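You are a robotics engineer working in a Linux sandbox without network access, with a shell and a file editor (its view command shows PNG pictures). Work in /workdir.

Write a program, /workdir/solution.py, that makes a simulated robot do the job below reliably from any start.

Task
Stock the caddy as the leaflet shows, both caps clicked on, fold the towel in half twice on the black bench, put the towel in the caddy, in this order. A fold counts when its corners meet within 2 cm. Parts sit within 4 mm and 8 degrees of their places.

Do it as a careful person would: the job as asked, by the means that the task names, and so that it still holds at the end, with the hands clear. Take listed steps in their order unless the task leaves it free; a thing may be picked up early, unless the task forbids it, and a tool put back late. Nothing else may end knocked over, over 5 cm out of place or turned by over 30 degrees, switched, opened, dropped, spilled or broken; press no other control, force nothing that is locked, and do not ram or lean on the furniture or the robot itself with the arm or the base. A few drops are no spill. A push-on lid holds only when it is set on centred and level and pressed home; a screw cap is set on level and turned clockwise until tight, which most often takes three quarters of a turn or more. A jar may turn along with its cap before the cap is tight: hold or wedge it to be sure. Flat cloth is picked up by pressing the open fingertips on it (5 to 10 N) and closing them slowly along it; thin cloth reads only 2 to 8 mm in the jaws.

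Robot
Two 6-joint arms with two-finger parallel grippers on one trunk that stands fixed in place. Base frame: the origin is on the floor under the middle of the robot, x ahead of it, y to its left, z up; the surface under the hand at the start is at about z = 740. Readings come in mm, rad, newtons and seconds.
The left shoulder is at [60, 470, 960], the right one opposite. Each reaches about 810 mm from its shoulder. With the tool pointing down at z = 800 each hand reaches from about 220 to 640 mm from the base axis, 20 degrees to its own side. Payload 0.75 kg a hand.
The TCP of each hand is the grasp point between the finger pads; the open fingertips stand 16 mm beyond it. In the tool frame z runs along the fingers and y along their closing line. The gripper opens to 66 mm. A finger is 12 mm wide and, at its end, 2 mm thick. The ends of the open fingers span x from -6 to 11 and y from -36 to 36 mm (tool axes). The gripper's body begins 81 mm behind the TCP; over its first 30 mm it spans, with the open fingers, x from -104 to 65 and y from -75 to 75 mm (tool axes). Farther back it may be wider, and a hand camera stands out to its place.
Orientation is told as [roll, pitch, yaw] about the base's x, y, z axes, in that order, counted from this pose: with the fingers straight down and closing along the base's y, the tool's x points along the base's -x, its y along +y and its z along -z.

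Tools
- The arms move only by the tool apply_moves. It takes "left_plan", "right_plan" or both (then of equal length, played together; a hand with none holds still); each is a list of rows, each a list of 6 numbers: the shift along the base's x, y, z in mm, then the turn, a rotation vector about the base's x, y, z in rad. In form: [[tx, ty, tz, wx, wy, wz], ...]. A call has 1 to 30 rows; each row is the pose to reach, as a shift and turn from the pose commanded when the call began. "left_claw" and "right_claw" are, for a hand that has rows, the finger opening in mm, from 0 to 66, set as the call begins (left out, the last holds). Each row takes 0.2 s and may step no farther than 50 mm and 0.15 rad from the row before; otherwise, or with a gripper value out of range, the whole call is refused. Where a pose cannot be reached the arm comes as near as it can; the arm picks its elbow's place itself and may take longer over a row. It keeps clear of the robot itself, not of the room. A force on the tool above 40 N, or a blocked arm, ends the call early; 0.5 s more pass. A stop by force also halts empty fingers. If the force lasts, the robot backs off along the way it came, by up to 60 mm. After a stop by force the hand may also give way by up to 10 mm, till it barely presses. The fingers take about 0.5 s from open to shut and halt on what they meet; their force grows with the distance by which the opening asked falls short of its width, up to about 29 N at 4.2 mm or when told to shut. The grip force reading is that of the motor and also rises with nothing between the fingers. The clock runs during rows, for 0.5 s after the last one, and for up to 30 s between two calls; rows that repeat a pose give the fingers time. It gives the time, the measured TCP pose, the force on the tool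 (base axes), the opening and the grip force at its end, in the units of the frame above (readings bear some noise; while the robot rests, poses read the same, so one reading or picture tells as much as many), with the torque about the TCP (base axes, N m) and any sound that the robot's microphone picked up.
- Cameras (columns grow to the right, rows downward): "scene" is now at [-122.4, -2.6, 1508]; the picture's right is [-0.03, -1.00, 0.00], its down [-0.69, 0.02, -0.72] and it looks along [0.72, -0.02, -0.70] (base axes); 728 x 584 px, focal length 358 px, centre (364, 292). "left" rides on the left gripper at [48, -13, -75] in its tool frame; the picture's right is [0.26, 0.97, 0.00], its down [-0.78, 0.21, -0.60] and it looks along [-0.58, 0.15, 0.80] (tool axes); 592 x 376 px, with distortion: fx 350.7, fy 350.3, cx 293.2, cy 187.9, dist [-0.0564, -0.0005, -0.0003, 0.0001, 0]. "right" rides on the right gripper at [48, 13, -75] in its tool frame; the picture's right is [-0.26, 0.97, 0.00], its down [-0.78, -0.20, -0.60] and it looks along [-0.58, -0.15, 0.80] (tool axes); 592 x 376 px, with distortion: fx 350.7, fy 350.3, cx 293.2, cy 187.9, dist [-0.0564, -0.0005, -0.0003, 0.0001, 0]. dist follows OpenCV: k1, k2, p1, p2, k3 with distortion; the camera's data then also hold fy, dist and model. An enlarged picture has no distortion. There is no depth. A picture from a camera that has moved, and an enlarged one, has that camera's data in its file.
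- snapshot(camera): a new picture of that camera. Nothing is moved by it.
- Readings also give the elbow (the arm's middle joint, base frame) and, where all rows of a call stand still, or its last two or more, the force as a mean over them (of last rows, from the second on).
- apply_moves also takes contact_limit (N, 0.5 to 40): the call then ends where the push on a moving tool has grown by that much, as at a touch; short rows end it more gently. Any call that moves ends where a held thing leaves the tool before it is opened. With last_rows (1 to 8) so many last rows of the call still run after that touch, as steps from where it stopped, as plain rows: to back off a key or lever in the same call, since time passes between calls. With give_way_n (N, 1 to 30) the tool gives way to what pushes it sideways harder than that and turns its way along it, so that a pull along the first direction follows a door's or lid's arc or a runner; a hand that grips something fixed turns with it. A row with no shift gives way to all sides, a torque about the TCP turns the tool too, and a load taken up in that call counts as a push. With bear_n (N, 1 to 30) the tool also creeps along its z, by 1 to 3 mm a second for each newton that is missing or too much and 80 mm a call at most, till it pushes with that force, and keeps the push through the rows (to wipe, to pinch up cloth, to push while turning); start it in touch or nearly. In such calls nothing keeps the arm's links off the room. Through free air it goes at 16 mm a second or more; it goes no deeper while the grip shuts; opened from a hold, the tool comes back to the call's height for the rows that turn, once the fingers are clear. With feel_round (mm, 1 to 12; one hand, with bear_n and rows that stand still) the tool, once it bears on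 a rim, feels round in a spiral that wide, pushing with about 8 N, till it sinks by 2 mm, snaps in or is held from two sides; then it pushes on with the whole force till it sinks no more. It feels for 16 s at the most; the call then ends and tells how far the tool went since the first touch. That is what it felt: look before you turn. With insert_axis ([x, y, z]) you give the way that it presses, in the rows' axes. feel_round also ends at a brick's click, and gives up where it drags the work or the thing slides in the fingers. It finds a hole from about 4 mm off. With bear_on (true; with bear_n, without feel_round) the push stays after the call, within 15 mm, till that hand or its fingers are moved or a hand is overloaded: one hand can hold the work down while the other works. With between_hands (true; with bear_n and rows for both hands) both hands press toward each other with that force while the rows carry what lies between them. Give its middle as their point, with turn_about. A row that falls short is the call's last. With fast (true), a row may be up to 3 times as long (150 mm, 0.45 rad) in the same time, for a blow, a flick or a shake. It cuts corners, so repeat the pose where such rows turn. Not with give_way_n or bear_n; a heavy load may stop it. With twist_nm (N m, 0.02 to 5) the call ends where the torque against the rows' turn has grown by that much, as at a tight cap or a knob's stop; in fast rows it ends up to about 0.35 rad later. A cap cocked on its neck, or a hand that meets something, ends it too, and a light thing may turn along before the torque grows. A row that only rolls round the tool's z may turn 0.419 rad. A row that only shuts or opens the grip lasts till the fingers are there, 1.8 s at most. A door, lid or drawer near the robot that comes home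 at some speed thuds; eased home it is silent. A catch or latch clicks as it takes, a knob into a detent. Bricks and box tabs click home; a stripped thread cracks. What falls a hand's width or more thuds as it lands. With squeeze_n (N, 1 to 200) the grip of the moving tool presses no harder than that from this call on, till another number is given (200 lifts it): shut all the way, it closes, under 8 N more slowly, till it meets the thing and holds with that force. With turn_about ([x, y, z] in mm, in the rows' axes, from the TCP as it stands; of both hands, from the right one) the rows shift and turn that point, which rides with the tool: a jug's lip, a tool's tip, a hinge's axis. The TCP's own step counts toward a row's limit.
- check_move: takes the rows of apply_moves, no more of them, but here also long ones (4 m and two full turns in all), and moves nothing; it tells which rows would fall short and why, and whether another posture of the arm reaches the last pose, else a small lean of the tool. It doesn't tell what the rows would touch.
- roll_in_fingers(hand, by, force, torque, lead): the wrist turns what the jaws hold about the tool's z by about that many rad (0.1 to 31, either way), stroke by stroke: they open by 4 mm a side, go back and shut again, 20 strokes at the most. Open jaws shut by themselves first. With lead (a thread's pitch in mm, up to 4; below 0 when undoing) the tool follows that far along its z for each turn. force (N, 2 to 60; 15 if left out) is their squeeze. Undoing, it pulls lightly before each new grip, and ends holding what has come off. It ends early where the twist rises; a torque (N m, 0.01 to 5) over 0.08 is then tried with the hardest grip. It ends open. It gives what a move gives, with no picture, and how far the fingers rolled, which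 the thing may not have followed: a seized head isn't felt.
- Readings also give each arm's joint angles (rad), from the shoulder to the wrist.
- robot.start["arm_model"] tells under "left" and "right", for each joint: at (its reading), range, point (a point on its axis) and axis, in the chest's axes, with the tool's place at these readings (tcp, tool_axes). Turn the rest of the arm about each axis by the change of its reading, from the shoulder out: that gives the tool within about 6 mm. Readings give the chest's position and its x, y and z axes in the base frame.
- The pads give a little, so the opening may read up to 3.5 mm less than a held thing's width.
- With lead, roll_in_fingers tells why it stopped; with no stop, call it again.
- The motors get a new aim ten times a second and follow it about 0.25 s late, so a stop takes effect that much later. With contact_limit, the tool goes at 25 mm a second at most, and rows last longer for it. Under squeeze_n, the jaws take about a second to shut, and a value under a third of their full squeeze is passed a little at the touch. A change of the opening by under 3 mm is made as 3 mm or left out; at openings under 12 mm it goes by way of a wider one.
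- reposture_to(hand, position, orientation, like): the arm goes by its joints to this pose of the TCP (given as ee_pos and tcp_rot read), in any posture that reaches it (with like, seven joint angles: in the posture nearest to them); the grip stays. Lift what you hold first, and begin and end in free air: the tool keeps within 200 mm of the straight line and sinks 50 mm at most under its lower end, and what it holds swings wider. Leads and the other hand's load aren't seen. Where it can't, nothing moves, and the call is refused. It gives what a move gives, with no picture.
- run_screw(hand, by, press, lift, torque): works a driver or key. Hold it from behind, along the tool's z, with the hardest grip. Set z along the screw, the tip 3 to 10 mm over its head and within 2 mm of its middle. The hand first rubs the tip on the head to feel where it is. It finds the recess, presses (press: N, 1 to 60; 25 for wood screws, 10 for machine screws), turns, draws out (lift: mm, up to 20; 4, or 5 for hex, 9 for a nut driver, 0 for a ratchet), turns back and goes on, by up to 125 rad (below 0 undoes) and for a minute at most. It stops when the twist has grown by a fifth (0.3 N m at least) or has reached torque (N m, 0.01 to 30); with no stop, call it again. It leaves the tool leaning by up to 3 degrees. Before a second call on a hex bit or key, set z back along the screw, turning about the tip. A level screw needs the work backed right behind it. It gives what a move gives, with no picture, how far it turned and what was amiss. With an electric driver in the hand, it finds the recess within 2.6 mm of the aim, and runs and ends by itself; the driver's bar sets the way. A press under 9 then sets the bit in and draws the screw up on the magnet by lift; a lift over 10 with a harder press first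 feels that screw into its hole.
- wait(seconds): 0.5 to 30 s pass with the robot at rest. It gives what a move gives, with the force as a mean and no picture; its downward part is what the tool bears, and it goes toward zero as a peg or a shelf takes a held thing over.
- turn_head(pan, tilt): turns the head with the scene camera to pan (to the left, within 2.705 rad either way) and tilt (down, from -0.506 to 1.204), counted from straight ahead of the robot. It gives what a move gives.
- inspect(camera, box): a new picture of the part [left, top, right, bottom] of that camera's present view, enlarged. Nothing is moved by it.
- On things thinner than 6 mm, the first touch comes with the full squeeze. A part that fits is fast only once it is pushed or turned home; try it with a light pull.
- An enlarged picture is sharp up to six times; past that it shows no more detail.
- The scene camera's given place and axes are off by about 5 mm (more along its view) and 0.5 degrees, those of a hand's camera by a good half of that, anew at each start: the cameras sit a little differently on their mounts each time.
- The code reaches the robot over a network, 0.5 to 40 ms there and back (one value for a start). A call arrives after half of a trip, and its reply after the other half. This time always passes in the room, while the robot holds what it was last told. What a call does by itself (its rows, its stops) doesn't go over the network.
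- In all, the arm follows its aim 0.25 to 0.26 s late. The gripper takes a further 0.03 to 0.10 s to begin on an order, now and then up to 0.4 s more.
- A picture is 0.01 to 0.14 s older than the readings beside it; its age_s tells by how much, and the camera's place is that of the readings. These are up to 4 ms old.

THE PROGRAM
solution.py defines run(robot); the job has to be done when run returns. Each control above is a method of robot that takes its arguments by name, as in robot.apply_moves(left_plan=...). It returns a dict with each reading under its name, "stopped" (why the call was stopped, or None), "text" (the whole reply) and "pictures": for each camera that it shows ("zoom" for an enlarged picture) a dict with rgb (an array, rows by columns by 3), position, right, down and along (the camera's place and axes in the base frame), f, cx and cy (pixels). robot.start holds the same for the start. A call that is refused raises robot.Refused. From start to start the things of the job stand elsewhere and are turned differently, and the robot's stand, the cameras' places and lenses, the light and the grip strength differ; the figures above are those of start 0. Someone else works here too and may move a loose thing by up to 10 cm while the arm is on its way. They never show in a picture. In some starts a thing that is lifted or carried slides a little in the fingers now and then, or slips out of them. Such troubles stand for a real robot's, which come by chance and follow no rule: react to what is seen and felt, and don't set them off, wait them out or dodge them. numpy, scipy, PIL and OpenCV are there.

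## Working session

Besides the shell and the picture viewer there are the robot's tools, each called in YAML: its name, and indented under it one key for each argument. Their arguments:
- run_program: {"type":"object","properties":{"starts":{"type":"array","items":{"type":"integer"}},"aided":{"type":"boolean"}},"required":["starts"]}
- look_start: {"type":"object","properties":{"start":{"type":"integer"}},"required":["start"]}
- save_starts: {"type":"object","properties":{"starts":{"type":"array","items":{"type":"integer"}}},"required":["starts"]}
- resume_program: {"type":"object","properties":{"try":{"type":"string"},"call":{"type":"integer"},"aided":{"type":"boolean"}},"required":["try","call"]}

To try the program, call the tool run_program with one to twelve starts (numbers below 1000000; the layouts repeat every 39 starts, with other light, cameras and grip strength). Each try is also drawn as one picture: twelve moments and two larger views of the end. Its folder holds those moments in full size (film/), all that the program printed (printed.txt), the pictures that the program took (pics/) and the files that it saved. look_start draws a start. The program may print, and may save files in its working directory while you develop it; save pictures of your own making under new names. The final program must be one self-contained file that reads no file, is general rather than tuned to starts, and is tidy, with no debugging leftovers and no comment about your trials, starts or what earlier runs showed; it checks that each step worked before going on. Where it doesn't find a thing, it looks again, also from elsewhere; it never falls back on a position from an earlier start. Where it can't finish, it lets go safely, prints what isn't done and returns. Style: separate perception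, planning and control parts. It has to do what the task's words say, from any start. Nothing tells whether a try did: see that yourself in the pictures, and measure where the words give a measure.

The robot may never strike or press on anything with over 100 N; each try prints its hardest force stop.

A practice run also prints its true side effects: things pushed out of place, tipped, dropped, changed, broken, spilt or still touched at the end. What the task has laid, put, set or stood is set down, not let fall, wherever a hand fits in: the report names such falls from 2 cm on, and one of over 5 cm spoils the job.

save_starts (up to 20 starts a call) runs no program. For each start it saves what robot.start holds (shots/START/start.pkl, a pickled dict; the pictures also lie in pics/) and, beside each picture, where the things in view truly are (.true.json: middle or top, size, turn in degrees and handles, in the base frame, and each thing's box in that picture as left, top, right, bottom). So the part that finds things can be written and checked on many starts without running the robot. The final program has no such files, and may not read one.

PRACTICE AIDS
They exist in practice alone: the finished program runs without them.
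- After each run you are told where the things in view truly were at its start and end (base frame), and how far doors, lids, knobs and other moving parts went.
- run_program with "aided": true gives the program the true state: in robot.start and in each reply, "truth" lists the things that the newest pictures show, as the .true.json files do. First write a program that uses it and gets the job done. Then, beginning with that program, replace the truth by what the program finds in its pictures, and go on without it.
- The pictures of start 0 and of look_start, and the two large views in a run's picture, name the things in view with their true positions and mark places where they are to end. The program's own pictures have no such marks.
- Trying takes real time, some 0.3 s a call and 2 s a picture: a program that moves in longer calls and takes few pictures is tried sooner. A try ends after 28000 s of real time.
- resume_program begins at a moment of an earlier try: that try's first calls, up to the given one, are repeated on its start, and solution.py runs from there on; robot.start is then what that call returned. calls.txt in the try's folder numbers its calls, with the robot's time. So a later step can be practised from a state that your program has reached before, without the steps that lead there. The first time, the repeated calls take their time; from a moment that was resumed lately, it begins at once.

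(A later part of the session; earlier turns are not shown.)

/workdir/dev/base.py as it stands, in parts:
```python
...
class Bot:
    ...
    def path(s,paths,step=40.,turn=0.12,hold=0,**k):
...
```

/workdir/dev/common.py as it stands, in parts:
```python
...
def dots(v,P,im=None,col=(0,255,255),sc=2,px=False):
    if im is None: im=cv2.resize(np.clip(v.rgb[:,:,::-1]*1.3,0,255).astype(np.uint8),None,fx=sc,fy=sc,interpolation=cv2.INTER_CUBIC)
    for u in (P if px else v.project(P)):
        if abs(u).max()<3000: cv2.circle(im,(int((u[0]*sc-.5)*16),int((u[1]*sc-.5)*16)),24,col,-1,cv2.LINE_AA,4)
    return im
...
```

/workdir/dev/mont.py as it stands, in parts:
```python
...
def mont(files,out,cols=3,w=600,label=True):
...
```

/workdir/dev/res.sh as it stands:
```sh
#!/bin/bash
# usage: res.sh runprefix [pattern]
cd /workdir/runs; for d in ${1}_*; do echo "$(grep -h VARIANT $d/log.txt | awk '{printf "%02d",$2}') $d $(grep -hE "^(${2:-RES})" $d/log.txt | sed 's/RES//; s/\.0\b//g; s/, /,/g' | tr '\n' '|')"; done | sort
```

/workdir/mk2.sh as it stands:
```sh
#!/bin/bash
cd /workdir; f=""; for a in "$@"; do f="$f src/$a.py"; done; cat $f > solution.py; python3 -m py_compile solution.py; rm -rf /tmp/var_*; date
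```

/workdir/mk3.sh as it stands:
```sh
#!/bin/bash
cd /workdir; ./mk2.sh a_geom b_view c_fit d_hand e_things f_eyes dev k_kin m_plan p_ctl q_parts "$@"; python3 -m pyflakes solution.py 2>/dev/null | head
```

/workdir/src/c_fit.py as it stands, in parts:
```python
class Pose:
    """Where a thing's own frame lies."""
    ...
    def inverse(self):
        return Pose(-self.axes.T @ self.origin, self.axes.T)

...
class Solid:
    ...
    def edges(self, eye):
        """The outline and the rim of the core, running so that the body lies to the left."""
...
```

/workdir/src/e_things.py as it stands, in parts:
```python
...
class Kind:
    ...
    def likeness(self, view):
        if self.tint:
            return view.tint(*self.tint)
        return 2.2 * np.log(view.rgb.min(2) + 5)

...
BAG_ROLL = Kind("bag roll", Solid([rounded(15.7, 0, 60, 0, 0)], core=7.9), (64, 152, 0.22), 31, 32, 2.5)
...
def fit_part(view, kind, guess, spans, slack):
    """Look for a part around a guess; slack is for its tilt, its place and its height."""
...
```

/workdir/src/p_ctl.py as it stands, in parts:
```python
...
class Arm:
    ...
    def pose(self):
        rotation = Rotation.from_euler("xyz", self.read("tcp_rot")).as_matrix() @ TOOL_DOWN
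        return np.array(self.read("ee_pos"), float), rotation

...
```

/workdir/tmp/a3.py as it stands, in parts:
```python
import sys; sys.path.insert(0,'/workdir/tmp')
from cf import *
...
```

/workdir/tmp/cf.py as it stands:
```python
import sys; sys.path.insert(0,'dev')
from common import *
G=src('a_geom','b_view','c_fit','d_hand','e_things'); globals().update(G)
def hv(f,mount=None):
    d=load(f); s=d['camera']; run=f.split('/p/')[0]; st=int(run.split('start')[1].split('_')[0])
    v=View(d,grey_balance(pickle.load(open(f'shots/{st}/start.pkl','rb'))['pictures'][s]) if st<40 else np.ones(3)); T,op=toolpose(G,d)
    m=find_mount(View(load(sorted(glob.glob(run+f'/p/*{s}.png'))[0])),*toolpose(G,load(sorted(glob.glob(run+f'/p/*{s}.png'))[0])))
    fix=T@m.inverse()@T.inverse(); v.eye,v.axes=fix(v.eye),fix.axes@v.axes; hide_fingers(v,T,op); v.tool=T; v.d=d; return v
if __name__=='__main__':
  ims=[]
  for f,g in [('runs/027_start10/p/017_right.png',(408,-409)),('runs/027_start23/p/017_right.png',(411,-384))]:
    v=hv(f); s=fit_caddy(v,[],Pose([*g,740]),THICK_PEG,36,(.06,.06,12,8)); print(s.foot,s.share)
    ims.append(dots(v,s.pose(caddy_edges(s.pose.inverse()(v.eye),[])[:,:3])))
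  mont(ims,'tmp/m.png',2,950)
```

run_program:
  starts: [5,8,35,13,3,17,32,36,6,12,26,31]
  aided: true

```text
start 5: the program ran to its end; ended at 304 s after 254 calls; force stops 0; side effects: none; picture: runs/037_start5/film.png
truly, at the start (base frame, mm): round brush middle [433.0, 255.0, 768.0], turned -144.0 degrees; red tape roll middle [422.0, 408.0, 749.0], turned 166.0 degrees; blue tape roll middle [577.0, 226.0, 749.0], turned 89.0 degrees; waste bag roll middle [779.0, 289.0, 770.0], turned 166.0 degrees; peg cap middle [588.0, 330.0, 748.0], turned 70.0 degrees; peg cap middle [361.0, 313.0, 748.0], turned -148.0 degrees; towel middle [470.0, 30.0, 743.0], its own corners [[318.0, 240.0, 743.0], [318.0, -162.0, 743.0], [614.0, -172.0, 743.0], [608.0, 226.0, 762.0]], 100% lying open; black bench top [614.0, -30.0, 740.0], turned 0.0 degrees; caddy top [460.0, -375.0, 744.0], turned -90.0 degrees
truly, at the end (base frame, mm): round brush middle [620.0, -303.0, 780.0], turned 153.0 degrees; red tape roll middle [623.0, -378.0, 779.0], turned 75.0 degrees; blue tape roll middle [623.0, -380.0, 798.0], turned -2.0 degrees; waste bag roll middle [768.0, 214.0, 770.0], turned 153.0 degrees; peg cap middle [588.0, 330.0, 748.0], turned 70.0 degrees; peg cap middle [361.0, 313.0, 748.0], turned -148.0 degrees; towel middle [470.0, 30.0, 743.0], its own corners [[318.0, 240.0, 743.0], [318.0, -162.0, 743.0], [614.0, -172.0, 743.0], [613.0, 229.0, 743.0]], 100% lying open; black bench top [614.0, -30.0, 740.0], turned 0.0 degrees; caddy top [460.0, -375.0, 744.0], turned -90.0 degrees; caddy middle [498.0, -375.0, 790.0], turned -90.0 degrees
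Setback: the bag roll is not where it was
Setback: the bag roll is not where it was
Setback: the bag roll is not where it was
Setback: the bag roll is not where it was
Setback: the bag roll is not where it was
Setback: the bag roll is not where it was
Not done: the bag roll on the thin peg; a cap on the thin peg; a cap on the thick peg; the towel's first fold; the towel's second fold; the towel in the caddy.

start 8: the program ran to its end; ended at 574 s after 512 calls; force stops 0; side effects: none; picture: runs/037_start8/film.png
truly, at the start (base frame, mm): round brush middle [308.0, 346.0, 768.0], turned -83.0 degrees; red tape roll middle [541.0, 210.0, 749.0], turned 29.0 degrees; blue tape roll middle [349.0, 269.0, 749.0], turned -37.0 degrees; waste bag roll middle [520.0, 353.0, 770.0], turned 93.0 degrees; peg cap middle [341.0, 163.0, 748.0], turned -89.0 degrees; peg cap middle [448.0, 408.0, 748.0], turned 105.0 degrees; towel middle [477.0, -72.0, 743.0], its own corners [[352.0, 148.0, 758.0], [305.0, -247.0, 743.0], [599.0, -289.0, 743.0], [642.0, 110.0, 743.0]], 100% lying open; black bench top [564.0, -80.0, 740.0], turned 0.0 degrees; caddy top [410.0, -425.0, 744.0], turned -90.0 degrees
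truly, at the end (base frame, mm): round brush middle [531.0, -320.0, 780.0], turned -142.0 degrees; red tape roll middle [538.0, -395.0, 779.0], turned -37.0 degrees; blue tape roll middle [539.0, -394.0, 798.0], turned -92.0 degrees; waste bag roll middle [545.0, -464.0, 800.0], turned 5.0 degrees; peg cap middle [545.0, -465.0, 840.0], turned -146.0 degrees; peg cap middle [538.0, -395.0, 818.0], turned 15.0 degrees; towel middle [400.0, -461.0, 771.0], its own corners [[326.0, -437.0, 762.0], [318.0, -435.0, 747.0], [313.0, -418.0, 747.0], [335.0, -416.0, 758.0]], 15% lying open; black bench top [564.0, -80.0, 740.0], turned 0.0 degrees; caddy top [377.0, -407.0, 744.0], turned -84.0 degrees; caddy middle [414.0, -404.0, 790.0], turned -84.0 degrees
The caddy is stocked and the folded towel lies in it.

start 35: the program ran to its end; ended at 511 s after 435 calls; force stops 0; side effects: none; picture: runs/037_start35/film.png
truly, at the start (base frame, mm): round brush middle [440.0, 243.0, 768.0], turned 170.0 degrees; red tape roll middle [451.0, 503.0, 749.0], turned -115.0 degrees; blue tape roll middle [672.0, 306.0, 749.0], turned 110.0 degrees; waste bag roll middle [494.0, 333.0, 770.0], turned 121.0 degrees; peg cap middle [352.0, 290.0, 748.0], turned 1.0 degrees; peg cap middle [697.0, 161.0, 748.0], turned -103.0 degrees; towel middle [529.0, 14.0, 743.0], its own corners [[370.0, 218.0, 743.0], [383.0, -184.0, 743.0], [680.0, -184.0, 743.0], [667.0, 218.0, 743.0]], 100% lying open; black bench top [614.0, -30.0, 740.0], turned 0.0 degrees; caddy top [460.0, -375.0, 744.0], turned -90.0 degrees; caddy middle [498.0, -375.0, 790.0], turned -90.0 degrees
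truly, at the end (base frame, mm): round brush middle [619.0, -303.0, 780.0], turned 118.0 degrees; red tape roll middle [622.0, -379.0, 779.0], turned 150.0 degrees; blue tape roll middle [621.0, -379.0, 798.0], turned 36.0 degrees; waste bag roll middle [621.0, -449.0, 800.0], turned 31.0 degrees; peg cap middle [621.0, -450.0, 840.0], turned -62.0 degrees; peg cap middle [621.0, -380.0, 818.0], turned 179.0 degrees; towel middle [450.0, -373.0, 757.0], its own corners [[370.0, -299.0, 767.0], [378.0, -281.0, 747.0], [366.0, -281.0, 752.0], [368.0, -282.0, 759.0]], 26% lying open; black bench top [614.0, -30.0, 740.0], turned 0.0 degrees; caddy top [459.0, -375.0, 744.0], turned -90.0 degrees; caddy middle [496.0, -375.0, 790.0], turned -90.0 degrees
The caddy is stocked and the folded towel lies in it.

start 13: the program ran to its end; ended at 555 s after 512 calls; force stops 0; side effects: none; picture: runs/037_start13/film.png
truly, at the start (base frame, mm): round brush middle [354.0, 318.0, 768.0], turned 38.0 degrees; red tape roll middle [528.0, 365.0, 749.0], turned 97.0 degrees; blue tape roll middle [441.0, 251.0, 749.0], turned -114.0 degrees; waste bag roll middle [555.0, 252.0, 770.0], turned -148.0 degrees; peg cap middle [453.0, 355.0, 748.0], turned -151.0 degrees; peg cap middle [334.0, 238.0, 748.0], turned -132.0 degrees; towel middle [512.0, -27.0, 743.0], its own corners [[377.0, 194.0, 743.0], [345.0, -207.0, 743.0], [641.0, -240.0, 743.0], [672.0, 160.0, 743.0]], 100% lying open; black bench top [614.0, -30.0, 740.0], turned 0.0 degrees; caddy top [460.0, -375.0, 744.0], turned -90.0 degrees; caddy middle [498.0, -375.0, 790.0], turned -90.0 degrees
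truly, at the end (base frame, mm): round brush middle [621.0, -305.0, 780.0], turned -24.0 degrees; red tape roll middle [622.0, -379.0, 779.0], turned 15.0 degrees; blue tape roll middle [622.0, -379.0, 798.0], turned -179.0 degrees; waste bag roll middle [622.0, -449.0, 800.0], turned 135.0 degrees; peg cap middle [621.0, -450.0, 840.0], turned 122.0 degrees; peg cap middle [621.0, -380.0, 818.0], turned 175.0 degrees; towel middle [453.0, -390.0, 759.0], its own corners [[381.0, -309.0, 768.0], [374.0, -312.0, 747.0], [363.0, -305.0, 752.0], [375.0, -299.0, 760.0]], 26% lying open; black bench top [614.0, -30.0, 740.0], turned 0.0 degrees; caddy top [459.0, -376.0, 744.0], turned -90.0 degrees; caddy middle [496.0, -376.0, 790.0], turned -90.0 degrees
The caddy is stocked and the folded towel lies in it.

start 3: the program ran to its end; ended at 508 s after 468 calls; force stops 0; side effects: none; picture: runs/037_start3/film.png
truly, at the start (base frame, mm): round brush middle [304.0, 242.0, 768.0], turned -52.0 degrees; red tape roll middle [310.0, 378.0, 749.0], turned -46.0 degrees; blue tape roll middle [644.0, 268.0, 749.0], turned -20.0 degrees; waste bag roll middle [240.0, 462.0, 770.0], turned 151.0 degrees; peg cap middle [223.0, 308.0, 748.0], turned -29.0 degrees; peg cap middle [552.0, 327.0, 748.0], turned 95.0 degrees; towel middle [369.0, -27.0, 743.0], its own corners [[236.0, 195.0, 743.0], [201.0, -206.0, 743.0], [496.0, -241.0, 743.0], [531.0, 159.0, 743.0]], 100% lying open; black bench top [514.0, -30.0, 740.0], turned 0.0 degrees; caddy top [360.0, -375.0, 744.0], turned -90.0 degrees; caddy middle [398.0, -375.0, 790.0], turned -90.0 degrees
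truly, at the end (base frame, mm): round brush middle [519.0, -303.0, 780.0], turned -114.0 degrees; red tape roll middle [521.0, -379.0, 779.0], turned -140.0 degrees; blue tape roll middle [522.0, -379.0, 798.0], turned -112.0 degrees; waste bag roll middle [520.0, -449.0, 800.0], turned 30.0 degrees; peg cap middle [521.0, -380.0, 818.0], turned -143.0 degrees; peg cap middle [521.0, -450.0, 840.0], turned -11.0 degrees; towel middle [359.0, -389.0, 760.0], its own corners [[312.0, -285.0, 767.0], [337.0, -316.0, 746.0], [295.0, -289.0, 749.0], [299.0, -293.0, 764.0]], 25% lying open; black bench top [514.0, -30.0, 740.0], turned 0.0 degrees; caddy top [359.0, -376.0, 744.0], turned -90.0 degrees; caddy middle [396.0, -376.0, 790.0], turned -90.0 degrees; leaflet middle [740.0, -407.0, 873.0], turned -91.0 degrees
The caddy is stocked and the folded towel lies in it.

start 17: the program ran to its end; ended at 551 s after 478 calls; force stops 0; side effects: none; picture: runs/037_start17/film.png
truly, at the start (base frame, mm): round brush middle [530.0, 409.0, 768.0], turned 131.0 degrees; red tape roll middle [734.0, 240.0, 749.0], turned 179.0 degrees; blue tape roll middle [470.0, 252.0, 749.0], turned -136.0 degrees; waste bag roll middle [643.0, 308.0, 770.0], turned -72.0 degrees; peg cap middle [344.0, 235.0, 748.0], turned 56.0 degrees; peg cap middle [554.0, 213.0, 748.0], turned -97.0 degrees; towel middle [498.0, -37.0, 743.0], its own corners [[348.0, 174.0, 743.0], [345.0, -229.0, 743.0], [642.0, -241.0, 743.0], [645.0, 161.0, 743.0]], 100% lying open; black bench top [614.0, -30.0, 740.0], turned 0.0 degrees; caddy top [460.0, -375.0, 744.0], turned -90.0 degrees; caddy middle [498.0, -375.0, 790.0], turned -90.0 degrees
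truly, at the end (base frame, mm): round brush middle [575.0, -261.0, 780.0], turned 67.0 degrees; red tape roll middle [579.0, -339.0, 779.0], turned 96.0 degrees; blue tape roll middle [579.0, -339.0, 798.0], turned 160.0 degrees; waste bag roll middle [582.0, -408.0, 800.0], turned -155.0 degrees; peg cap middle [582.0, -409.0, 840.0], turned -3.0 degrees; peg cap middle [579.0, -339.0, 818.0], turned -163.0 degrees; towel middle [416.0, -400.0, 767.0], its own corners [[330.0, -353.0, 767.0], [315.0, -373.0, 747.0], [312.0, -358.0, 750.0], [325.0, -359.0, 760.0]], 20% lying open; black bench top [614.0, -30.0, 740.0], turned 0.0 degrees; caddy top [417.0, -342.0, 744.0], turned -87.0 degrees; caddy middle [454.0, -340.0, 790.0], turned -87.0 degrees
The caddy is stocked and the folded towel lies in it.

start 32: the program ran to its end; ended at 300 s after 283 calls; force stops 0; side effects: none; picture: runs/037_start32/film.png
truly, at the start (base frame, mm): round brush middle [355.0, 300.0, 768.0], turned -177.0 degrees; red tape roll middle [240.0, 232.0, 749.0], turned 104.0 degrees; blue tape roll middle [441.0, 380.0, 749.0], turned 118.0 degrees; waste bag roll middle [404.0, 223.0, 770.0], turned 135.0 degrees; peg cap middle [359.0, 405.0, 748.0], turned -56.0 degrees; peg cap middle [583.0, 207.0, 748.0], turned -145.0 degrees; towel middle [393.0, -95.0, 743.0], its own corners [[240.0, 113.0, 743.0], [242.0, -289.0, 743.0], [539.0, -297.0, 743.0], [537.0, 105.0, 743.0]], 100% lying open; black bench top [514.0, -80.0, 740.0], turned 0.0 degrees; caddy top [360.0, -425.0, 744.0], turned -90.0 degrees; caddy middle [398.0, -425.0, 790.0], turned -90.0 degrees
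truly, at the end (base frame, mm): round brush middle [523.0, -354.0, 780.0], turned 99.0 degrees; red tape roll middle [523.0, -429.0, 779.0], turned 10.0 degrees; blue tape roll middle [523.0, -429.0, 798.0], turned 8.0 degrees; waste bag roll middle [308.0, 4.0, 775.0], turned 110.0 degrees; peg cap middle [359.0, 405.0, 748.0], turned -56.0 degrees; peg cap middle [583.0, 207.0, 748.0], turned -145.0 degrees; towel middle [393.0, -95.0, 743.0], its own corners [[240.0, 113.0, 743.0], [242.0, -289.0, 743.0], [539.0, -297.0, 743.0], [537.0, 105.0, 743.0]], 100% lying open; black bench top [514.0, -80.0, 740.0], turned 0.0 degrees; caddy top [360.0, -425.0, 744.0], turned -90.0 degrees; caddy middle [398.0, -425.0, 790.0], turned -90.0 degrees
Setback: the bag roll is not where it was
Setback: the bag roll is not where it was
Setback: the bag roll is not where it was
Setback: the bag roll is not where it was
Setback: the bag roll is not where it was
Setback: the bag roll is not where it was
Not done: the bag roll on the thin peg; a cap on the thin peg; a cap on the thick peg; the towel's first fold; the towel's second fold; the towel in the caddy.

start 36: the program ran to its end; ended at 562 s after 497 calls; force stops 0; side effects: none; picture: runs/037_start36/film.png
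truly, at the start (base frame, mm): round brush middle [288.0, 407.0, 768.0], turned -9.0 degrees; red tape roll middle [334.0, 327.0, 749.0], turned -116.0 degrees; blue tape roll middle [329.0, 232.0, 749.0], turned -76.0 degrees; waste bag roll middle [440.0, 351.0, 770.0], turned 137.0 degrees; peg cap middle [672.0, 186.0, 748.0], turned 80.0 degrees; peg cap middle [258.0, 285.0, 748.0], turned -100.0 degrees; towel middle [375.0, -35.0, 743.0], its own corners [[216.0, 169.0, 743.0], [229.0, -233.0, 743.0], [526.0, -233.0, 743.0], [513.0, 169.0, 743.0]], 100% lying open; black bench top [514.0, -30.0, 740.0], turned 0.0 degrees; caddy top [360.0, -375.0, 744.0], turned -90.0 degrees; caddy middle [398.0, -375.0, 790.0], turned -90.0 degrees
truly, at the end (base frame, mm): round brush middle [520.0, -303.0, 780.0], turned -103.0 degrees; red tape roll middle [522.0, -379.0, 779.0], turned 154.0 degrees; blue tape roll middle [522.0, -378.0, 798.0], turned -151.0 degrees; waste bag roll middle [520.0, -449.0, 800.0], turned 28.0 degrees; peg cap middle [521.0, -449.0, 840.0], turned -24.0 degrees; peg cap middle [521.0, -379.0, 818.0], turned -173.0 degrees; towel middle [356.0, -405.0, 762.0], its own corners [[276.0, -337.0, 767.0], [279.0, -334.0, 747.0], [271.0, -326.0, 752.0], [271.0, -321.0, 760.0]], 24% lying open; black bench top [514.0, -30.0, 740.0], turned 0.0 degrees; caddy top [359.0, -375.0, 744.0], turned -90.0 degrees; caddy middle [396.0, -375.0, 790.0], turned -90.0 degrees; leaflet middle [715.0, -346.0, 873.0], turned -90.0 degrees
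truly, parts that move: mailer tuck flap turns from 90 (shut) to 0 (open) degrees: -0 at the start, -0 to -0 on the way, -0 at the end
Setback: the towel's edge is not where it should be
Setback: the towel's edge is not where it should be
Setback: the towel's edge is not where it should be
Setback: the towel's edge is not where it should be
Not done: the towel in the caddy.

start 6: the program ran to its end; ended at 1170 s after 774 calls; force stops 0; side effects: none; picture: runs/037_start6/film.png
truly, at the start (base frame, mm): round brush middle [699.0, 375.0, 768.0], turned -165.0 degrees; red tape roll middle [469.0, 461.0, 749.0], turned -81.0 degrees; blue tape roll middle [371.0, 435.0, 749.0], turned -178.0 degrees; waste bag roll middle [388.0, 283.0, 770.0], turned -157.0 degrees; peg cap middle [521.0, 365.0, 748.0], turned -179.0 degrees; peg cap middle [519.0, 273.0, 748.0], turned -126.0 degrees; towel middle [546.0, 5.0, 743.0], its own corners [[395.0, 214.0, 743.0], [394.0, -188.0, 743.0], [691.0, -198.0, 743.0], [691.0, 204.0, 743.0]], 100% lying open; black bench top [664.0, -30.0, 740.0], turned 0.0 degrees; caddy top [510.0, -375.0, 744.0], turned -90.0 degrees
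truly, at the end (base frame, mm): round brush middle [671.0, -306.0, 780.0], turned 123.0 degrees; red tape roll middle [673.0, -383.0, 779.0], turned -167.0 degrees; blue tape roll middle [673.0, -382.0, 798.0], turned 101.0 degrees; waste bag roll middle [675.0, -453.0, 800.0], turned 138.0 degrees; peg cap middle [676.0, -453.0, 840.0], turned 99.0 degrees; peg cap middle [672.0, -383.0, 818.0], turned 160.0 degrees; towel middle [515.0, -425.0, 764.0], its own corners [[428.0, -373.0, 766.0], [429.0, -370.0, 747.0], [419.0, -364.0, 752.0], [423.0, -362.0, 759.0]], 23% lying open; black bench top [664.0, -30.0, 740.0], turned 0.0 degrees; caddy top [510.0, -386.0, 744.0], turned -87.0 degrees; caddy middle [548.0, -384.0, 790.0], turned -87.0 degrees
Setback: the cap does not go on
Setback: the cap does not go on
Setback: the cap does not go on
Setback: the towel's edge is not where it should be
Setback: the towel's edge is not where it should be
Setback: the towel's edge is not where it should be
Setback: the towel's edge is not where it should be
Not done: the towel in the caddy.

start 12: the program ran to its end; ended at 531 s after 468 calls; force stops 0; side effects: none; picture: runs/037_start12/film.png
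truly, at the start (base frame, mm): round brush middle [458.0, 405.0, 768.0], turned 3.0 degrees; red tape roll middle [364.0, 427.0, 749.0], turned -58.0 degrees; blue tape roll middle [367.0, 337.0, 749.0], turned -120.0 degrees; waste bag roll middle [699.0, 206.0, 770.0], turned 132.0 degrees; peg cap middle [619.0, 348.0, 748.0], turned -80.0 degrees; peg cap middle [559.0, 253.0, 748.0], turned -177.0 degrees; towel middle [540.0, -32.0, 743.0], its own corners [[376.0, 168.0, 743.0], [398.0, -233.0, 743.0], [695.0, -226.0, 743.0], [673.0, 175.0, 743.0]], 100% lying open; black bench top [614.0, -30.0, 740.0], turned 0.0 degrees; caddy top [460.0, -375.0, 744.0], turned -90.0 degrees; caddy middle [498.0, -375.0, 790.0], turned -90.0 degrees
truly, at the end (base frame, mm): round brush middle [621.0, -304.0, 780.0], turned -73.0 degrees; red tape roll middle [622.0, -380.0, 779.0], turned -143.0 degrees; blue tape roll middle [621.0, -379.0, 798.0], turned -171.0 degrees; waste bag roll middle [621.0, -449.0, 800.0], turned 55.0 degrees; peg cap middle [621.0, -449.0, 840.0], turned -153.0 degrees; peg cap middle [621.0, -379.0, 818.0], turned 71.0 degrees; towel middle [550.0, -20.0, 745.0], its own corners [[376.0, 163.0, 743.0], [422.0, -125.0, 743.0], [688.0, -227.0, 743.0], [673.0, 175.0, 743.0]], 88% lying open; black bench top [614.0, -30.0, 740.0], turned 0.0 degrees; caddy top [459.0, -375.0, 744.0], turned -90.0 degrees; caddy middle [497.0, -375.0, 790.0], turned -90.0 degrees
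Setback: a move was cut short (stopped in row 8 (right hand): the held thing left the tool; the commanded pose is now the measured one)
Setback: the towel's edge is not where it should be
Setback: the towel's edge is not where it should be
Setback: the towel's edge is not where it should be
Setback: the towel's edge is not where it should be
Not done: the towel's first fold; the towel's second fold; the towel in the caddy.

start 26: the program ran to its end; ended at 613 s after 551 calls; force stops 0; side effects: none; picture: runs/037_start26/film.png
truly, at the start (base frame, mm): round brush middle [318.0, 218.0, 768.0], turned 52.0 degrees; red tape roll middle [491.0, 274.0, 749.0], turned -162.0 degrees; blue tape roll middle [490.0, 405.0, 749.0], turned -164.0 degrees; waste bag roll middle [422.0, 269.0, 770.0], turned -80.0 degrees; peg cap middle [316.0, 344.0, 748.0], turned 76.0 degrees; peg cap middle [550.0, 197.0, 748.0], turned -121.0 degrees; towel middle [427.0, -93.0, 743.0], its own corners [[274.0, 115.0, 743.0], [276.0, -287.0, 743.0], [573.0, -295.0, 743.0], [571.0, 107.0, 743.0]], 100% lying open; black bench top [564.0, -80.0, 740.0], turned 0.0 degrees; caddy top [410.0, -425.0, 744.0], turned -90.0 degrees
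truly, at the end (base frame, mm): round brush middle [571.0, -353.0, 780.0], turned -9.0 degrees; red tape roll middle [574.0, -429.0, 779.0], turned 103.0 degrees; blue tape roll middle [574.0, -428.0, 798.0], turned 88.0 degrees; waste bag roll middle [574.0, -499.0, 800.0], turned 178.0 degrees; peg cap middle [574.0, -429.0, 818.0], turned -23.0 degrees; peg cap middle [574.0, -499.0, 840.0], turned 140.0 degrees; towel middle [440.0, -461.0, 763.0], its own corners [[349.0, -468.0, 756.0], [379.0, -388.0, 747.0], [326.0, -421.0, 747.0], [338.0, -431.0, 755.0]], 24% lying open; black bench top [564.0, -80.0, 740.0], turned 0.0 degrees; caddy top [412.0, -427.0, 744.0], turned -89.0 degrees; caddy middle [449.0, -426.0, 790.0], turned -89.0 degrees
Setback: the bag roll is not where it was
Setback: the bag roll is not where it was
Setback: the towel's edge is not where it should be
Setback: the towel's edge is not where it should be
Setback: the towel's edge is not where it should be
Setback: the towel's edge is not where it should be
Not done: the towel in the caddy.

start 31: the program ran to its end; ended at 542 s after 491 calls; force stops 0; side effects: none; picture: runs/037_start31/film.png
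truly, at the start (base frame, mm): round brush middle [652.0, 402.0, 768.0], turned 179.0 degrees; red tape roll middle [551.0, 393.0, 749.0], turned -15.0 degrees; blue tape roll middle [382.0, 229.0, 749.0], turned -162.0 degrees; waste bag roll middle [349.0, 314.0, 770.0], turned -129.0 degrees; peg cap middle [482.0, 258.0, 748.0], turned 34.0 degrees; peg cap middle [561.0, 256.0, 748.0], turned -30.0 degrees; towel middle [480.0, -36.0, 743.0], its own corners [[314.0, 163.0, 743.0], [340.0, -238.0, 743.0], [637.0, -229.0, 743.0], [611.0, 172.0, 743.0]], 100% lying open; black bench top [614.0, -30.0, 740.0], turned 0.0 degrees; caddy top [460.0, -375.0, 744.0], turned -90.0 degrees
truly, at the end (base frame, mm): round brush middle [620.0, -304.0, 780.0], turned 94.0 degrees; red tape roll middle [623.0, -379.0, 779.0], turned -106.0 degrees; blue tape roll middle [622.0, -378.0, 798.0], turned 136.0 degrees; waste bag roll middle [622.0, -449.0, 800.0], turned 153.0 degrees; peg cap middle [622.0, -379.0, 818.0], turned -51.0 degrees; peg cap middle [622.0, -449.0, 840.0], turned -113.0 degrees; towel middle [456.0, -385.0, 758.0], its own corners [[383.0, -298.0, 767.0], [382.0, -305.0, 747.0], [373.0, -294.0, 752.0], [381.0, -292.0, 759.0]], 27% lying open; black bench top [614.0, -30.0, 740.0], turned 0.0 degrees; caddy top [460.0, -375.0, 744.0], turned -90.0 degrees; caddy middle [498.0, -375.0, 790.0], turned -90.0 degrees
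Setback: the cap is not where it was
The caddy is stocked and the folded towel lies in it.
```

```bash
cd /workdir && dev/res.sh 037
```

```text
00 037_start31  150 7| FAIL 326 the cap is not where it was| stocked 387 410 309| sh 0.3 -3| op 4.3 4.4| is 408 153| F1 [4,-13] [8,-14]| sh -0.5| sh 0.2| op 6| mv 23 1 sl [0,0] pe [-0,0] le [-1,-1]| is 206 158| 2 17 [[-3,-6],[9,-13],[0,-17]]| W 17 [[-0,-3],[6,-14],[-1,-17]]| is 210 164| op 8.9| is 221 160| 3 14 [[-1,-7],[9,-11],[1,-13]]| undone 0|
01 037_start3  175 7 115| stocked 357 422 301| sh 1 0.5| op 4.3 4.3| is 414 150| F1 [12,-25] [40,-34]| sh -1.9| sh 7.1| op 7| mv 25 4 sl [0,0] pe [-1,1] le [-0,-1]| is 207 156| 2 54 [[14,-33],[40,-36],[34,-31]]| W 53 [[16,-34],[33,-42],[31,-37]]| is 201 158| op 8.6| is 213 155| 3 50 [[25,-31],[42,-27],[38,-23]]| undone 0|
02 037_start17  175 4 145| stocked 374 410 308| sh -0.9 -1.6| op 4.1 4.1| is 402 151| F1 [9,-10] [10,-10]| sh 0.5| sh 2.7| op 6.2| mv 20 0 sl [0,-1] pe [-1,2] le [-1,1]| is 204 161| 2 18 [[-8,-6],[10,-9],[-3,-17]]| W 16 [[-5,-2],[8,-12],[-4,-16]]| is 212 163| op 9.1| is 207 162| op 17.8| is 204 165| 3 25 [[-15,-20],[3,-15],[-10,-14]]| undone 0|
03 037_start13  150 7 -10| stocked 401 410 310| sh 1 -0.3| op 4.2 4.2| is 408 155| F1 [13,-12] [12,-11]| sh -2.6| sh 2.8| op 6.7| mv 22 1 sl [0,0] pe [-1,2] le [0,0]| is 207 162| 2 25 [[-13,-5],[11,-11],[-5,-17]]| W 22 [[-9,-1],[10,-13],[-4,-16]]| is 211 169| op 10.4| is 216 166| 3 18 [[-7,-3],[11,-7],[-1,-13]]| undone 0|
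04 037_start5  175 7 -20| FAIL 217 the bag roll is not where it was| FAIL 224 the bag roll is not where it was| FAIL 231 the bag roll is not where it was| FAIL 238 the bag roll is not where it was| FAIL 245 the bag roll is not where it was| FAIL 252 the bag roll is not where it was| undone 6|
05 037_start8  175 4 35| stocked 369 406 307| sh 0.4 -2.9| op 4.6 4.3| is 409 153| F1 [10,-15] [10,-15]| sh 5.3| sh 4.4| op 6.5| mv 23 2 sl [0,0] pe [1,0] le [-2,-1]| is 209 158| 2 19 [[-5,-3],[10,-15],[2,-13]]| W 19 [[-1,-0],[6,-18],[1,-13]]| is 206 161| op 9.5| is 211 169| op 18.6| is 206 174| op 13| is 194 148| 3 25 [[-8,2],[5,-17],[-17,-19]]| undone 0|
06 037_start35  150 7 115 -10| stocked 357 415 314| sh -1.8 -0.1| op 5.9 4| is 410 157| F1 [5,-12] [12,-9]| sh 1.5| sh 0.8| op 6.4| mv 18 1 sl [0,0] pe [1,0] le [-1,-1]| is 208 161| 2 16 [[2,-1],[11,-9],[5,-15]]| W 16 [[5,-1],[9,-11],[3,-16]]| is 211 162| op 13.8| is 213 164| 3 20 [[8,18],[12,-0],[10,1]]| undone 0|
07 037_start36  175 7 145 -10| stocked 384 412 313| sh -0.4 0.4| op 4.8 4.2| is 410 155| F1 [7,-12] [9,-10]| sh 1.5| sh -0| op 6.2| mv 14 2 sl [0,0] pe [0,1] le [-0,-1]| is 208 165| 2 18 [[-2,-5],[8,-11],[5,-17]]| W 18 [[2,-2],[8,-11],[5,-17]]| is 215 155| op 9| is 209 169| FAIL 473 the towel's edge is not where it should be| FAIL 481 the towel's edge is not where it should be| FAIL 488 the towel's edge is not where it should be| FAIL 495 the towel's edge is not where it should be| undone 1|
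08 037_start32  175 4 -35| FAIL 215 the bag roll is not where it was| FAIL 228 the bag roll is not where it was| FAIL 242 the bag roll is not where it was| FAIL 255 the bag roll is not where it was| FAIL 268 the bag roll is not where it was| FAIL 281 the bag roll is not where it was| undone 6|
09 037_start6  150 7 160| FAIL 368 the cap does not go on| FAIL 452 the cap does not go on| FAIL 552 the cap does not go on| stocked 989 403 311| sh 0.8 -4.4| op 4.5 4.1| is 408 154| F1 [6,-12] [8,-12]| sh -0.8| sh 2| op 6.6| mv 21 2 sl [0,0] pe [1,1] le [-1,0]| is 206 162| 2 18 [[-7,-6],[8,-12],[-2,-18]]| W 17 [[-4,-3],[6,-12],[-3,-17]]| is 211 165| op 14.4| is 207 164| FAIL 751 the towel's edge is not where it should be| FAIL 758 the towel's edge is not where it should be| FAIL 765 the towel's edge is not where it should be| FAIL 772 the towel's edge is not where it should be| undone 1|
10 037_start26  175 7 54| FAIL 242 the bag roll is not where it was| FAIL 254 the bag roll is not where it was| stocked 426 412 309| sh 0.2 -5| op 4.4 5.6| is 392 159| F1 [39,-5] [66,-12]| sh 5.3| sh 8| op 7.3| mv 17 15 sl [1,-8] pe [6,-2] le [1,-2]| is 213 167| 2 72 [[66,28],[62,-13],[54,-6]]| W 71 [[69,17],[58,-23],[53,-15]]| is 203 164| op 13.3| is 219 179| FAIL 527 the towel's edge is not where it should be| FAIL 535 the towel's edge is not where it should be| FAIL 542 the towel's edge is not where it should be| FAIL 549 the towel's edge is not where it should be| undone 1|
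11 037_start12  175 4 75| FAIL 170 a move was cut short (stopped in row 8 (right hand): the held thing le| stocked 448 397 312| sh -3.7 2.1| FAIL 432 the towel's edge is not where it should be| sh -3.8 2| FAIL 443 the towel's edge is not where it should be| sh -3.7 1.9| FAIL 454 the towel's edge is not where it should be| sh -3.8 1.9| FAIL 465 the towel's edge is not where it should be| undone 3|
```

```bash
cd /workdir; for s in 5 32 26; do echo == $s; grep -B14 -m1 "RES FAIL" runs/037_start$s/log.txt | grep -v settled | cut -c1-210 | tail -9; done; echo; grep -E "grasp.*bag|below bag|sight bag|scene bag" runs/037_start5/log.txt | cut -c1-170 | head -12
```

```text
== 5
survey cap [579.9, 334.5, 740.0] 0.71 cap [355.9, 316.1, 740.0] 0.69 bag roll [767.9, 293.3, 740.0] 0.46
scene bag roll [767.8, 293.5, 740.0] d [-0.12, 0.13, -0.0] q 0.86 1.0 96 tilt 0.7 ERR [-11.21, 4.48, -0.0] 0
grasp left bag roll [767.8, 293.5, 740.0] yaw -0.25 lean 0.96 shift 0.0
 # 214 257.6 apply L [701.7, 306.6, 840.5] F [-10.5, 3.5, 3.4] op 46.9 {'left_claw': 47} 
below bag roll [775.7, 286.2, 750.9] d [0.3, 0.55, 7.63] q 0.63 0.46 79 tilt 2.4 ERR [-2.33, -1.76, 10.9] 0
 # 216 258.9 apply L [722.2, 298.9, 829.3] F [-13.3, 2.3, 2.7] op 46.9  
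below bag roll [749.3, 264.6, 743.3] d [-26.4, -21.6, -3.0] q 0.28 0.0 61 tilt 0.5 ERR [-18.7, 50.6, 3.3] 0
below bag roll [812.9, 187.3, 749.2] d [37.3, -99.0, 2.9] q 0.67 0.33 58 tilt 2.4 ERR [44.9, -26.7, 9.2] 0
RES FAIL 217 the bag roll is not where it was
== 32
 # 208 221.6 apply R [308.5, -2.7, 844.6] F [-6.2, -11.9, 0.9] op 47.2 {'right_claw': 47} 
below bag roll [303.7, -4.5, 746.2] d [-4.44, 0.44, -0.13] q 0.96 0.71 96 tilt 3.4 ERR [-4.35, -8.46, 1.19] 0
 # 210 222.7 apply R [305.2, -2.1, 830.6] F [1.6, 1.6, 3.5] op 47.2  
below bag roll [304.7, -5.2, 745.5] d [1.08, -0.75, -0.64] q 0.96 0.72 96 tilt 3.4 ERR [-3.26, -9.21, 0.55] 0
 # 212 224.2 apply R [303.8, -4.0, 792.5] F [0.8, 1.5, 2.6] op 47.2  
 # 213 225.0 apply R [303.8, -4.0, 792.1] F [-6.1, -10.1, 1.2] op 47.2  
 # 214 225.7 apply R [303.8, -4.9, 792.3] F [-3.1, -5.4, -0.4] op 47.2  
sight bag roll [313.1, -0.3, 741.8] d [8.33, 4.94, -3.73] q 0.52 0.81 89 tilt 1.3 ERR [5.06, -4.27, -3.19] 0
RES FAIL 215 the bag roll is not where it was
== 26
 # 236 237.6 apply R [340.2, 0.9, 796.5] F [-0.2, 0.5, -4.7] op 47.1  
 # 237 238.3 apply R [340.5, 1.8, 796.7] F [1.3, 1.6, -2.2] op 47.1  
sight bag roll [336.1, 3.0, 750.0] d [-2.77, 3.47, 1.0] q 1.0 0.78 89 tilt 7.1 ERR [-10.91, 6.99, 4.99] 0
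miss [-3.39, 2.92, 1.29]
 # 239 239.1 apply R [338.8, 3.1, 798.3] F [-4.2, -7.7, 0.4] op 47.1  
 # 240 239.8 apply R [336.0, 5.1, 798.6] F [-6.2, -11.3, 0.7] op 47.1  
 # 241 240.6 apply R [336.5, 6.3, 798.8] F [4.1, 7.4, 0.9] op 47.1  
sight bag roll [339.2, -0.6, 748.6] d [3.13, -3.57, -1.41] q 0.6 0.71 80 tilt 1.7 ERR [-7.78, 3.42, 3.58] 0
RES FAIL 242 the bag roll is not where it was

scene bag roll [767.8, 293.5, 740.0] d [-0.12, 0.13, -0.0] q 0.86 1.0 96 tilt 0.7 ERR [-11.21, 4.48, -0.0] 0
grasp left bag roll [767.8, 293.5, 740.0] yaw -0.25 lean 0.96 shift 0.0
below bag roll [775.7, 286.2, 750.9] d [0.3, 0.55, 7.63] q 0.63 0.46 79 tilt 2.4 ERR [-2.33, -1.76, 10.9] 0
below bag roll [749.3, 264.6, 743.3] d [-26.4, -21.6, -3.0] q 0.28 0.0 61 tilt 0.5 ERR [-18.7, 50.6, 3.3] 0
below bag roll [812.9, 187.3, 749.2] d [37.3, -99.0, 2.9] q 0.67 0.33 58 tilt 2.4 ERR [44.9, -26.7, 9.2] 0
scene bag roll [757.3, 219.4, 740.0] d [-0.13, 0.1, -0.0] q 0.8 1.0 96 tilt 0.8 ERR [-10.75, 5.36, 0.0] 0
grasp left bag roll [757.3, 219.4, 740.0] yaw -0.35 lean 1.08 shift 0.0
below bag roll [763.2, 208.4, 748.8] d [-1.24, -1.45, 5.94] q 0.51 0.43 75 tilt 2.5 ERR [-4.81, -5.64, 8.84] 0
scene bag roll [757.2, 219.3, 740.0] d [-0.15, 0.06, -0.0] q 0.79 1.0 96 tilt 0.8 ERR [-10.77, 5.35, 0.0] 0
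grasp left bag roll [757.2, 219.3, 740.0] yaw -0.35 lean 1.08 shift 0.0
below bag roll [762.9, 208.1, 750.1] d [-1.51, -1.7, 7.2] q 0.55 0.43 75 tilt 2.5 ERR [-5.1, -5.89, 10.1] 0
scene bag roll [757.3, 219.6, 740.0] d [1.94, 0.73, -0.0] q 0.8 1.0 96 tilt 0.9 ERR [-10.71, 5.55, 0.01] 0
```

```bash
cd /workdir && cat > tmp/a5.py <<'EOF'
import sys; sys.path.insert(0,'/workdir/tmp')
from cf import *
ims=[]
for f,g in [('037_start5/p/215_left',(775,286,743)),('037_start5/p/223_left',(763,208,743)),('037_start32/p/215_right',(304.7,-5.2,745.5)),('037_start26/p/242_right',(336,3,750))]:
    v=hv('runs/'+f+'.png'); s=fit_part(v,BAG_ROLL,Pose(g),(20,20,4),(0.04,8,6)); print(s.foot,s.share,s.contrast,s.seen)
    im=dots(v,s.pose(BAG_ROLL.solid.edges(s.pose.inverse()(v.eye))[:,:3]),col=(0,0,255)); ims.append(im)
    m=cv2.resize(np.uint8(255*BAG_ROLL.likeness(v)),None,fx=2,fy=2); ims.append(cv2.merge([m,m,m]))
mont(ims,'tmp/m.png',4,480)
EOF
python3 tmp/a5.py; sed -n 1,194p src/c_fit.py
```

```text
[775.35 286.11 749.84] 0.5769230769230769 0.45569620253164556 78
class Pose:
    """Where a thing's own frame lies."""

    def __init__(self, origin, axes=None):
        self.origin = np.array(origin, float)
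        self.axes = np.eye(3) if axes is None else axes

    def __call__(self, points):
        return np.asarray(points, float) @ self.axes.T + self.origin

    def __matmul__(self, other):
        return Pose(self(other.origin), self.axes @ other.axes)

    def inverse(self):
        return Pose(-self.axes.T @ self.origin, self.axes.T)

    def shifted(self, shift):
        return Pose(self.origin + shift, self.axes)

    def turned(self, rotation, pivot):
        return Pose(rotation @ (self.origin - pivot) + pivot, rotation @ self.axes)

    @property
    def tilt(self):
        return float(np.arccos(np.clip(self.axes[2, 2], -1, 1)))


def edge_line(a, b, spacing=5.0):
    """Points along a straight edge, each with its direction."""
    a, b = np.array(a, float), np.array(b, float)
    count = max(2, int(norm(b - a) / spacing))
    shares = (np.arange(count)[:, None] + 0.5) / count
    return np.hstack([a + (b - a) * shares, np.tile(unit(b - a), (count, 1))])


def edge_ring(centre, radius, count, first=0.0, last=2 * np.pi):
    """Points along a level arc, each with its direction."""
    angles = first + (last - first) * (np.arange(count) + 0.5) / count
    outward = np.stack([np.cos(angles), np.sin(angles), 0 * angles], 1)
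    return np.hstack([centre + radius * outward, np.sign(last - first) * np.cross(UP, outward)])


def edge_pixels(view, edges, pose):
    """Where edge points fall in the picture, and the unit normals to their right."""
    pixels = view.project(pose(edges[:, :3]))
    ahead = view.project(pose(edges[:, :3] + 0.05 * edges[:, 3:])) - pixels
    ahead /= np.linalg.norm(ahead, axis=1, keepdims=True) + 1e-12
    return pixels, np.stack([-ahead[:, 1], ahead[:, 0]], 1)


def in_plain_sight(view, pixels):
    return view.shows(pixels) & (view.sample(view.hidden, pixels[:, None])[:, 0] < 0.01)


def find_edges(view, pixels, normals, width, likeness=None):
    """The best edge within so many pixels along each normal, and whether there is one.

    With a likeness map, edges count more where it falls off along the normal.
    """
    steps = np.arange(-width - 1, width + 1.01, 0.5)
    line = pixels[:, None] + steps[:, None] * normals[:, None]
    aside = np.arange(-2, 3)[:, None] * (normals[:, ::-1] * [1, -1])[:, None, None]
    tones = view.sample(view.tones, line[:, :, None] + aside).mean(2)
    slope = np.linalg.norm(tones[:, 2:] - tones[:, :-2], axis=2)
    steps, line = steps[2:-2], line[:, 2:-2]
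    before, here, after = slope[:, :-2], slope[:, 1:-1], slope[:, 2:]
    merit = (here >= before) & (here > after) & (here > 0.08)
    merit = merit * np.minimum(here, 0.6) * np.exp(-(steps / width) ** 2)
    if likeness is not None:
        step = 3 * normals[:, None]
        merit *= 0.25 + np.clip(view.sample(likeness, line - step) - view.sample(likeness, line + step), -0.2, 1)
    best = (np.arange(len(pixels)), merit.argmax(1))
    bend = np.minimum(before[best] - 2 * here[best] + after[best], -1e-9)
    found = line[best] + np.clip(0.25 * (before[best] - after[best]) / bend, -0.5, 0.5)[:, None] * normals
    return found, (merit[best] > 0) & in_plain_sight(view, found)


def fit_pose(view, model, guess, pivot, widths, slack, likeness=None):
    """Lay a model's edges on the picture's; gives the pose and how many edge points agree.

    model(eye) gives the edges as seen from there. slack is how far the guess may be off:
    three turns about the pivot, then three shifts.
    """
    pose, change = guess, np.zeros(6)
    centre = guess(pivot)

    def changed(by):
        return guess.turned(turn(by[:3]), centre).shifted(by[3:])

    agreeing = seen = 0
    for width in widths:
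        edges = model(pose.inverse()(view.eye))
        pixels, normals = edge_pixels(view, edges, pose)
        sighted = in_plain_sight(view, pixels)
        seen = int(sighted.sum())
        if seen < 8:
            return guess, 0, seen
        found, good = find_edges(view, pixels[sighted], normals[sighted], width, likeness)
        points, found, normals = edges[sighted, :3][good], found[good], normals[sighted][good]

        def misses(by):
            return ((view.project(changed(by)(points)) - found) * normals).sum(1)

        for _ in range(3):
            miss = misses(change)
            slopes = np.stack([(misses(change + 1e-4 * row) - miss) / 1e-4 for row in np.eye(6)], 1)
            weights = 1 / ((0.3 * width) ** 2 + miss ** 2) / 4
            prior = 1 / np.square(slack)
            change = change - np.linalg.solve(slopes.T @ (slopes * weights[:, None]) + np.diag(prior),
                                              slopes.T @ (weights * miss) + prior * change)
        pose = changed(change)
        agreeing = int((np.abs(misses(change)) < 1.2).sum())
    return pose, agreeing, seen


def grid(*spans, step):
    """All shifts within these half spans along x, y and z."""
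    ticks = [step * np.arange(-int(span / step), int(span / step) + 1) for span in spans]
    return np.stack(np.meshgrid(*ticks), -1).reshape(-1, 3)


def contrasts(view, edges, pose, shifts, likeness, depth):
    """For each shift of the pose, how much the likeness falls off across the edges, 1 at best."""
    normals = edge_pixels(view, edges, pose)[1] * max(2.0, depth * view.scale(pose(edges[:, :3].mean(0))))
    pixels = view.project(pose(edges[:, :3]) + shifts[:, None])
    sighted = view.shows(pixels) & (view.sample(view.hidden, pixels) < 0.01)
    fall = view.sample(likeness, pixels - normals) - view.sample(likeness, pixels + normals)
    if fall.ndim == 3:
        fall = np.linalg.norm(fall, axis=2)
    return (np.clip(fall, -1, 1) * sighted).sum(1) / np.maximum(sighted.sum(1), 0.5 * len(edges))


def search_pose(view, edges, guess, spans, step, likeness):
    """The shift of a guess at which the edges enclose the likeness best, and that contrast."""
    shifts = grid(*spans, step=step)
    scores = contrasts(view, edges, guess, shifts, likeness, 0.8 * step)
    return guess.shifted(shifts[scores.argmax()]), float(scores.max())


class Solid:
    """A round thing, as convex pieces that each have a profile of (radius, height)."""

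    def __init__(self, pieces, core=0.0):
        self.core = core
        self.radius = max(radius for piece in pieces for radius, _ in piece)
        self.height = max(height for piece in pieces for _, height in piece)
        self.middle = vec(0, 0, self.height / 2)
        self.clouds = [np.vstack([edge_ring(vec(0, 0, height), radius, 60)[:, :3] for radius, height in piece])
                       for piece in pieces]

    def flatten(self, points, eye):
        """Points as seen from the eye, on a plane through the middle."""
        sight = unit(self.middle - eye)
        right = unit(np.cross(sight, vec(0.013, 0.007, 1)))
        local = (points - eye) @ np.array([right, np.cross(sight, right), sight]).T
        return np.float32(local[:, :2] / np.maximum(local[:, 2:], 1) * norm(self.middle - eye))

    def hulls(self, eye):
        """Each piece's outline as a closed run of points."""
        return [cloud[cv2.convexHull(self.flatten(cloud, eye), returnPoints=False, clockwise=True)[:, 0]]
                for cloud in self.clouds]

    def covers(self, points, eye, hulls):
        """Which points lie within the given outlines, as seen from the eye."""
        flat, within = self.flatten(points, eye), np.zeros(len(points), bool)
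        for hull in hulls:
            corners = self.flatten(hull, eye)
            sides, offsets = np.roll(corners, -1, 0) - corners, flat[:, None] - corners
            within |= (sides[:, 0] * offsets[..., 1] - sides[:, 1] * offsets[..., 0] < 0).all(1)
        return within

    def edges(self, eye):
        """The outline and the rim of the core, running so that the body lies to the left."""
        hulls, runs = self.hulls(eye), []
        for i, hull in enumerate(hulls):
            hull = np.vstack([hull, hull[:1]])
            marks = np.r_[0, np.cumsum(np.linalg.norm(np.diff(self.flatten(hull, eye), axis=0), axis=1))]
            stations = np.linspace(0, marks[-1], 64, endpoint=False)
            behind, here, ahead = (np.stack([np.interp((stations + step) % marks[-1], marks, column)
                                             for column in hull.T], 1) for step in (-1, 0, 1))
            runs.append(np.hstack([here, (ahead - behind) / 2])[~self.covers(here, eye, hulls[:i] + hulls[i + 1:])])
        if self.core and not 0 < eye[2] < self.height:
            above = eye[2] > 0
            runs.append(edge_ring(vec(0, 0, self.height * above), self.core, 32, 0, 2 * np.pi * (-1 if above else 1)))
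        return np.vstack(runs)


def rounded(radius, low, high, below, above):
    """Profile of a cylinder whose lower and upper edges are rounded by these radii."""
    angles = np.linspace(0, np.pi / 2, 5)
    return ([(radius - below * (1 - np.sin(a)), low + below * (1 - np.cos(a))) for a in angles[:5 if below else 1]]
            + [(radius - above * (1 - np.cos(a)), high - above * (1 - np.sin(a))) for a in angles[:5 if above else 1]])

Traceback (most recent call last):
  File "/workdir/tmp/a5.py", line 5, in <module>
    v=hv('runs/'+f+'.png'); s=fit_part(v,BAG_ROLL,Pose(g),(20,20,4),(0.04,8,6)); print(s.foot,s.share,s.contrast,s.seen)
  File "/workdir/tmp/cf.py", line 5, in hv
    d=load(f); s=d['camera']; run=f.split('/p/')[0]; st=int(run.split('start')[1].split('_')[0])
  File "/workdir/dev/common.py", line 13, in load
    d=json.load(open(f[:-4]+'.json')); d['rgb']=cv2.imread(f)[:,:,::-1].copy(); return d
                ~~~~^^^^^^^^^^^^^^^^
FileNotFoundError: [Errno 2] No such file or directory: 'runs/037_start5/p/223_left.json'
```

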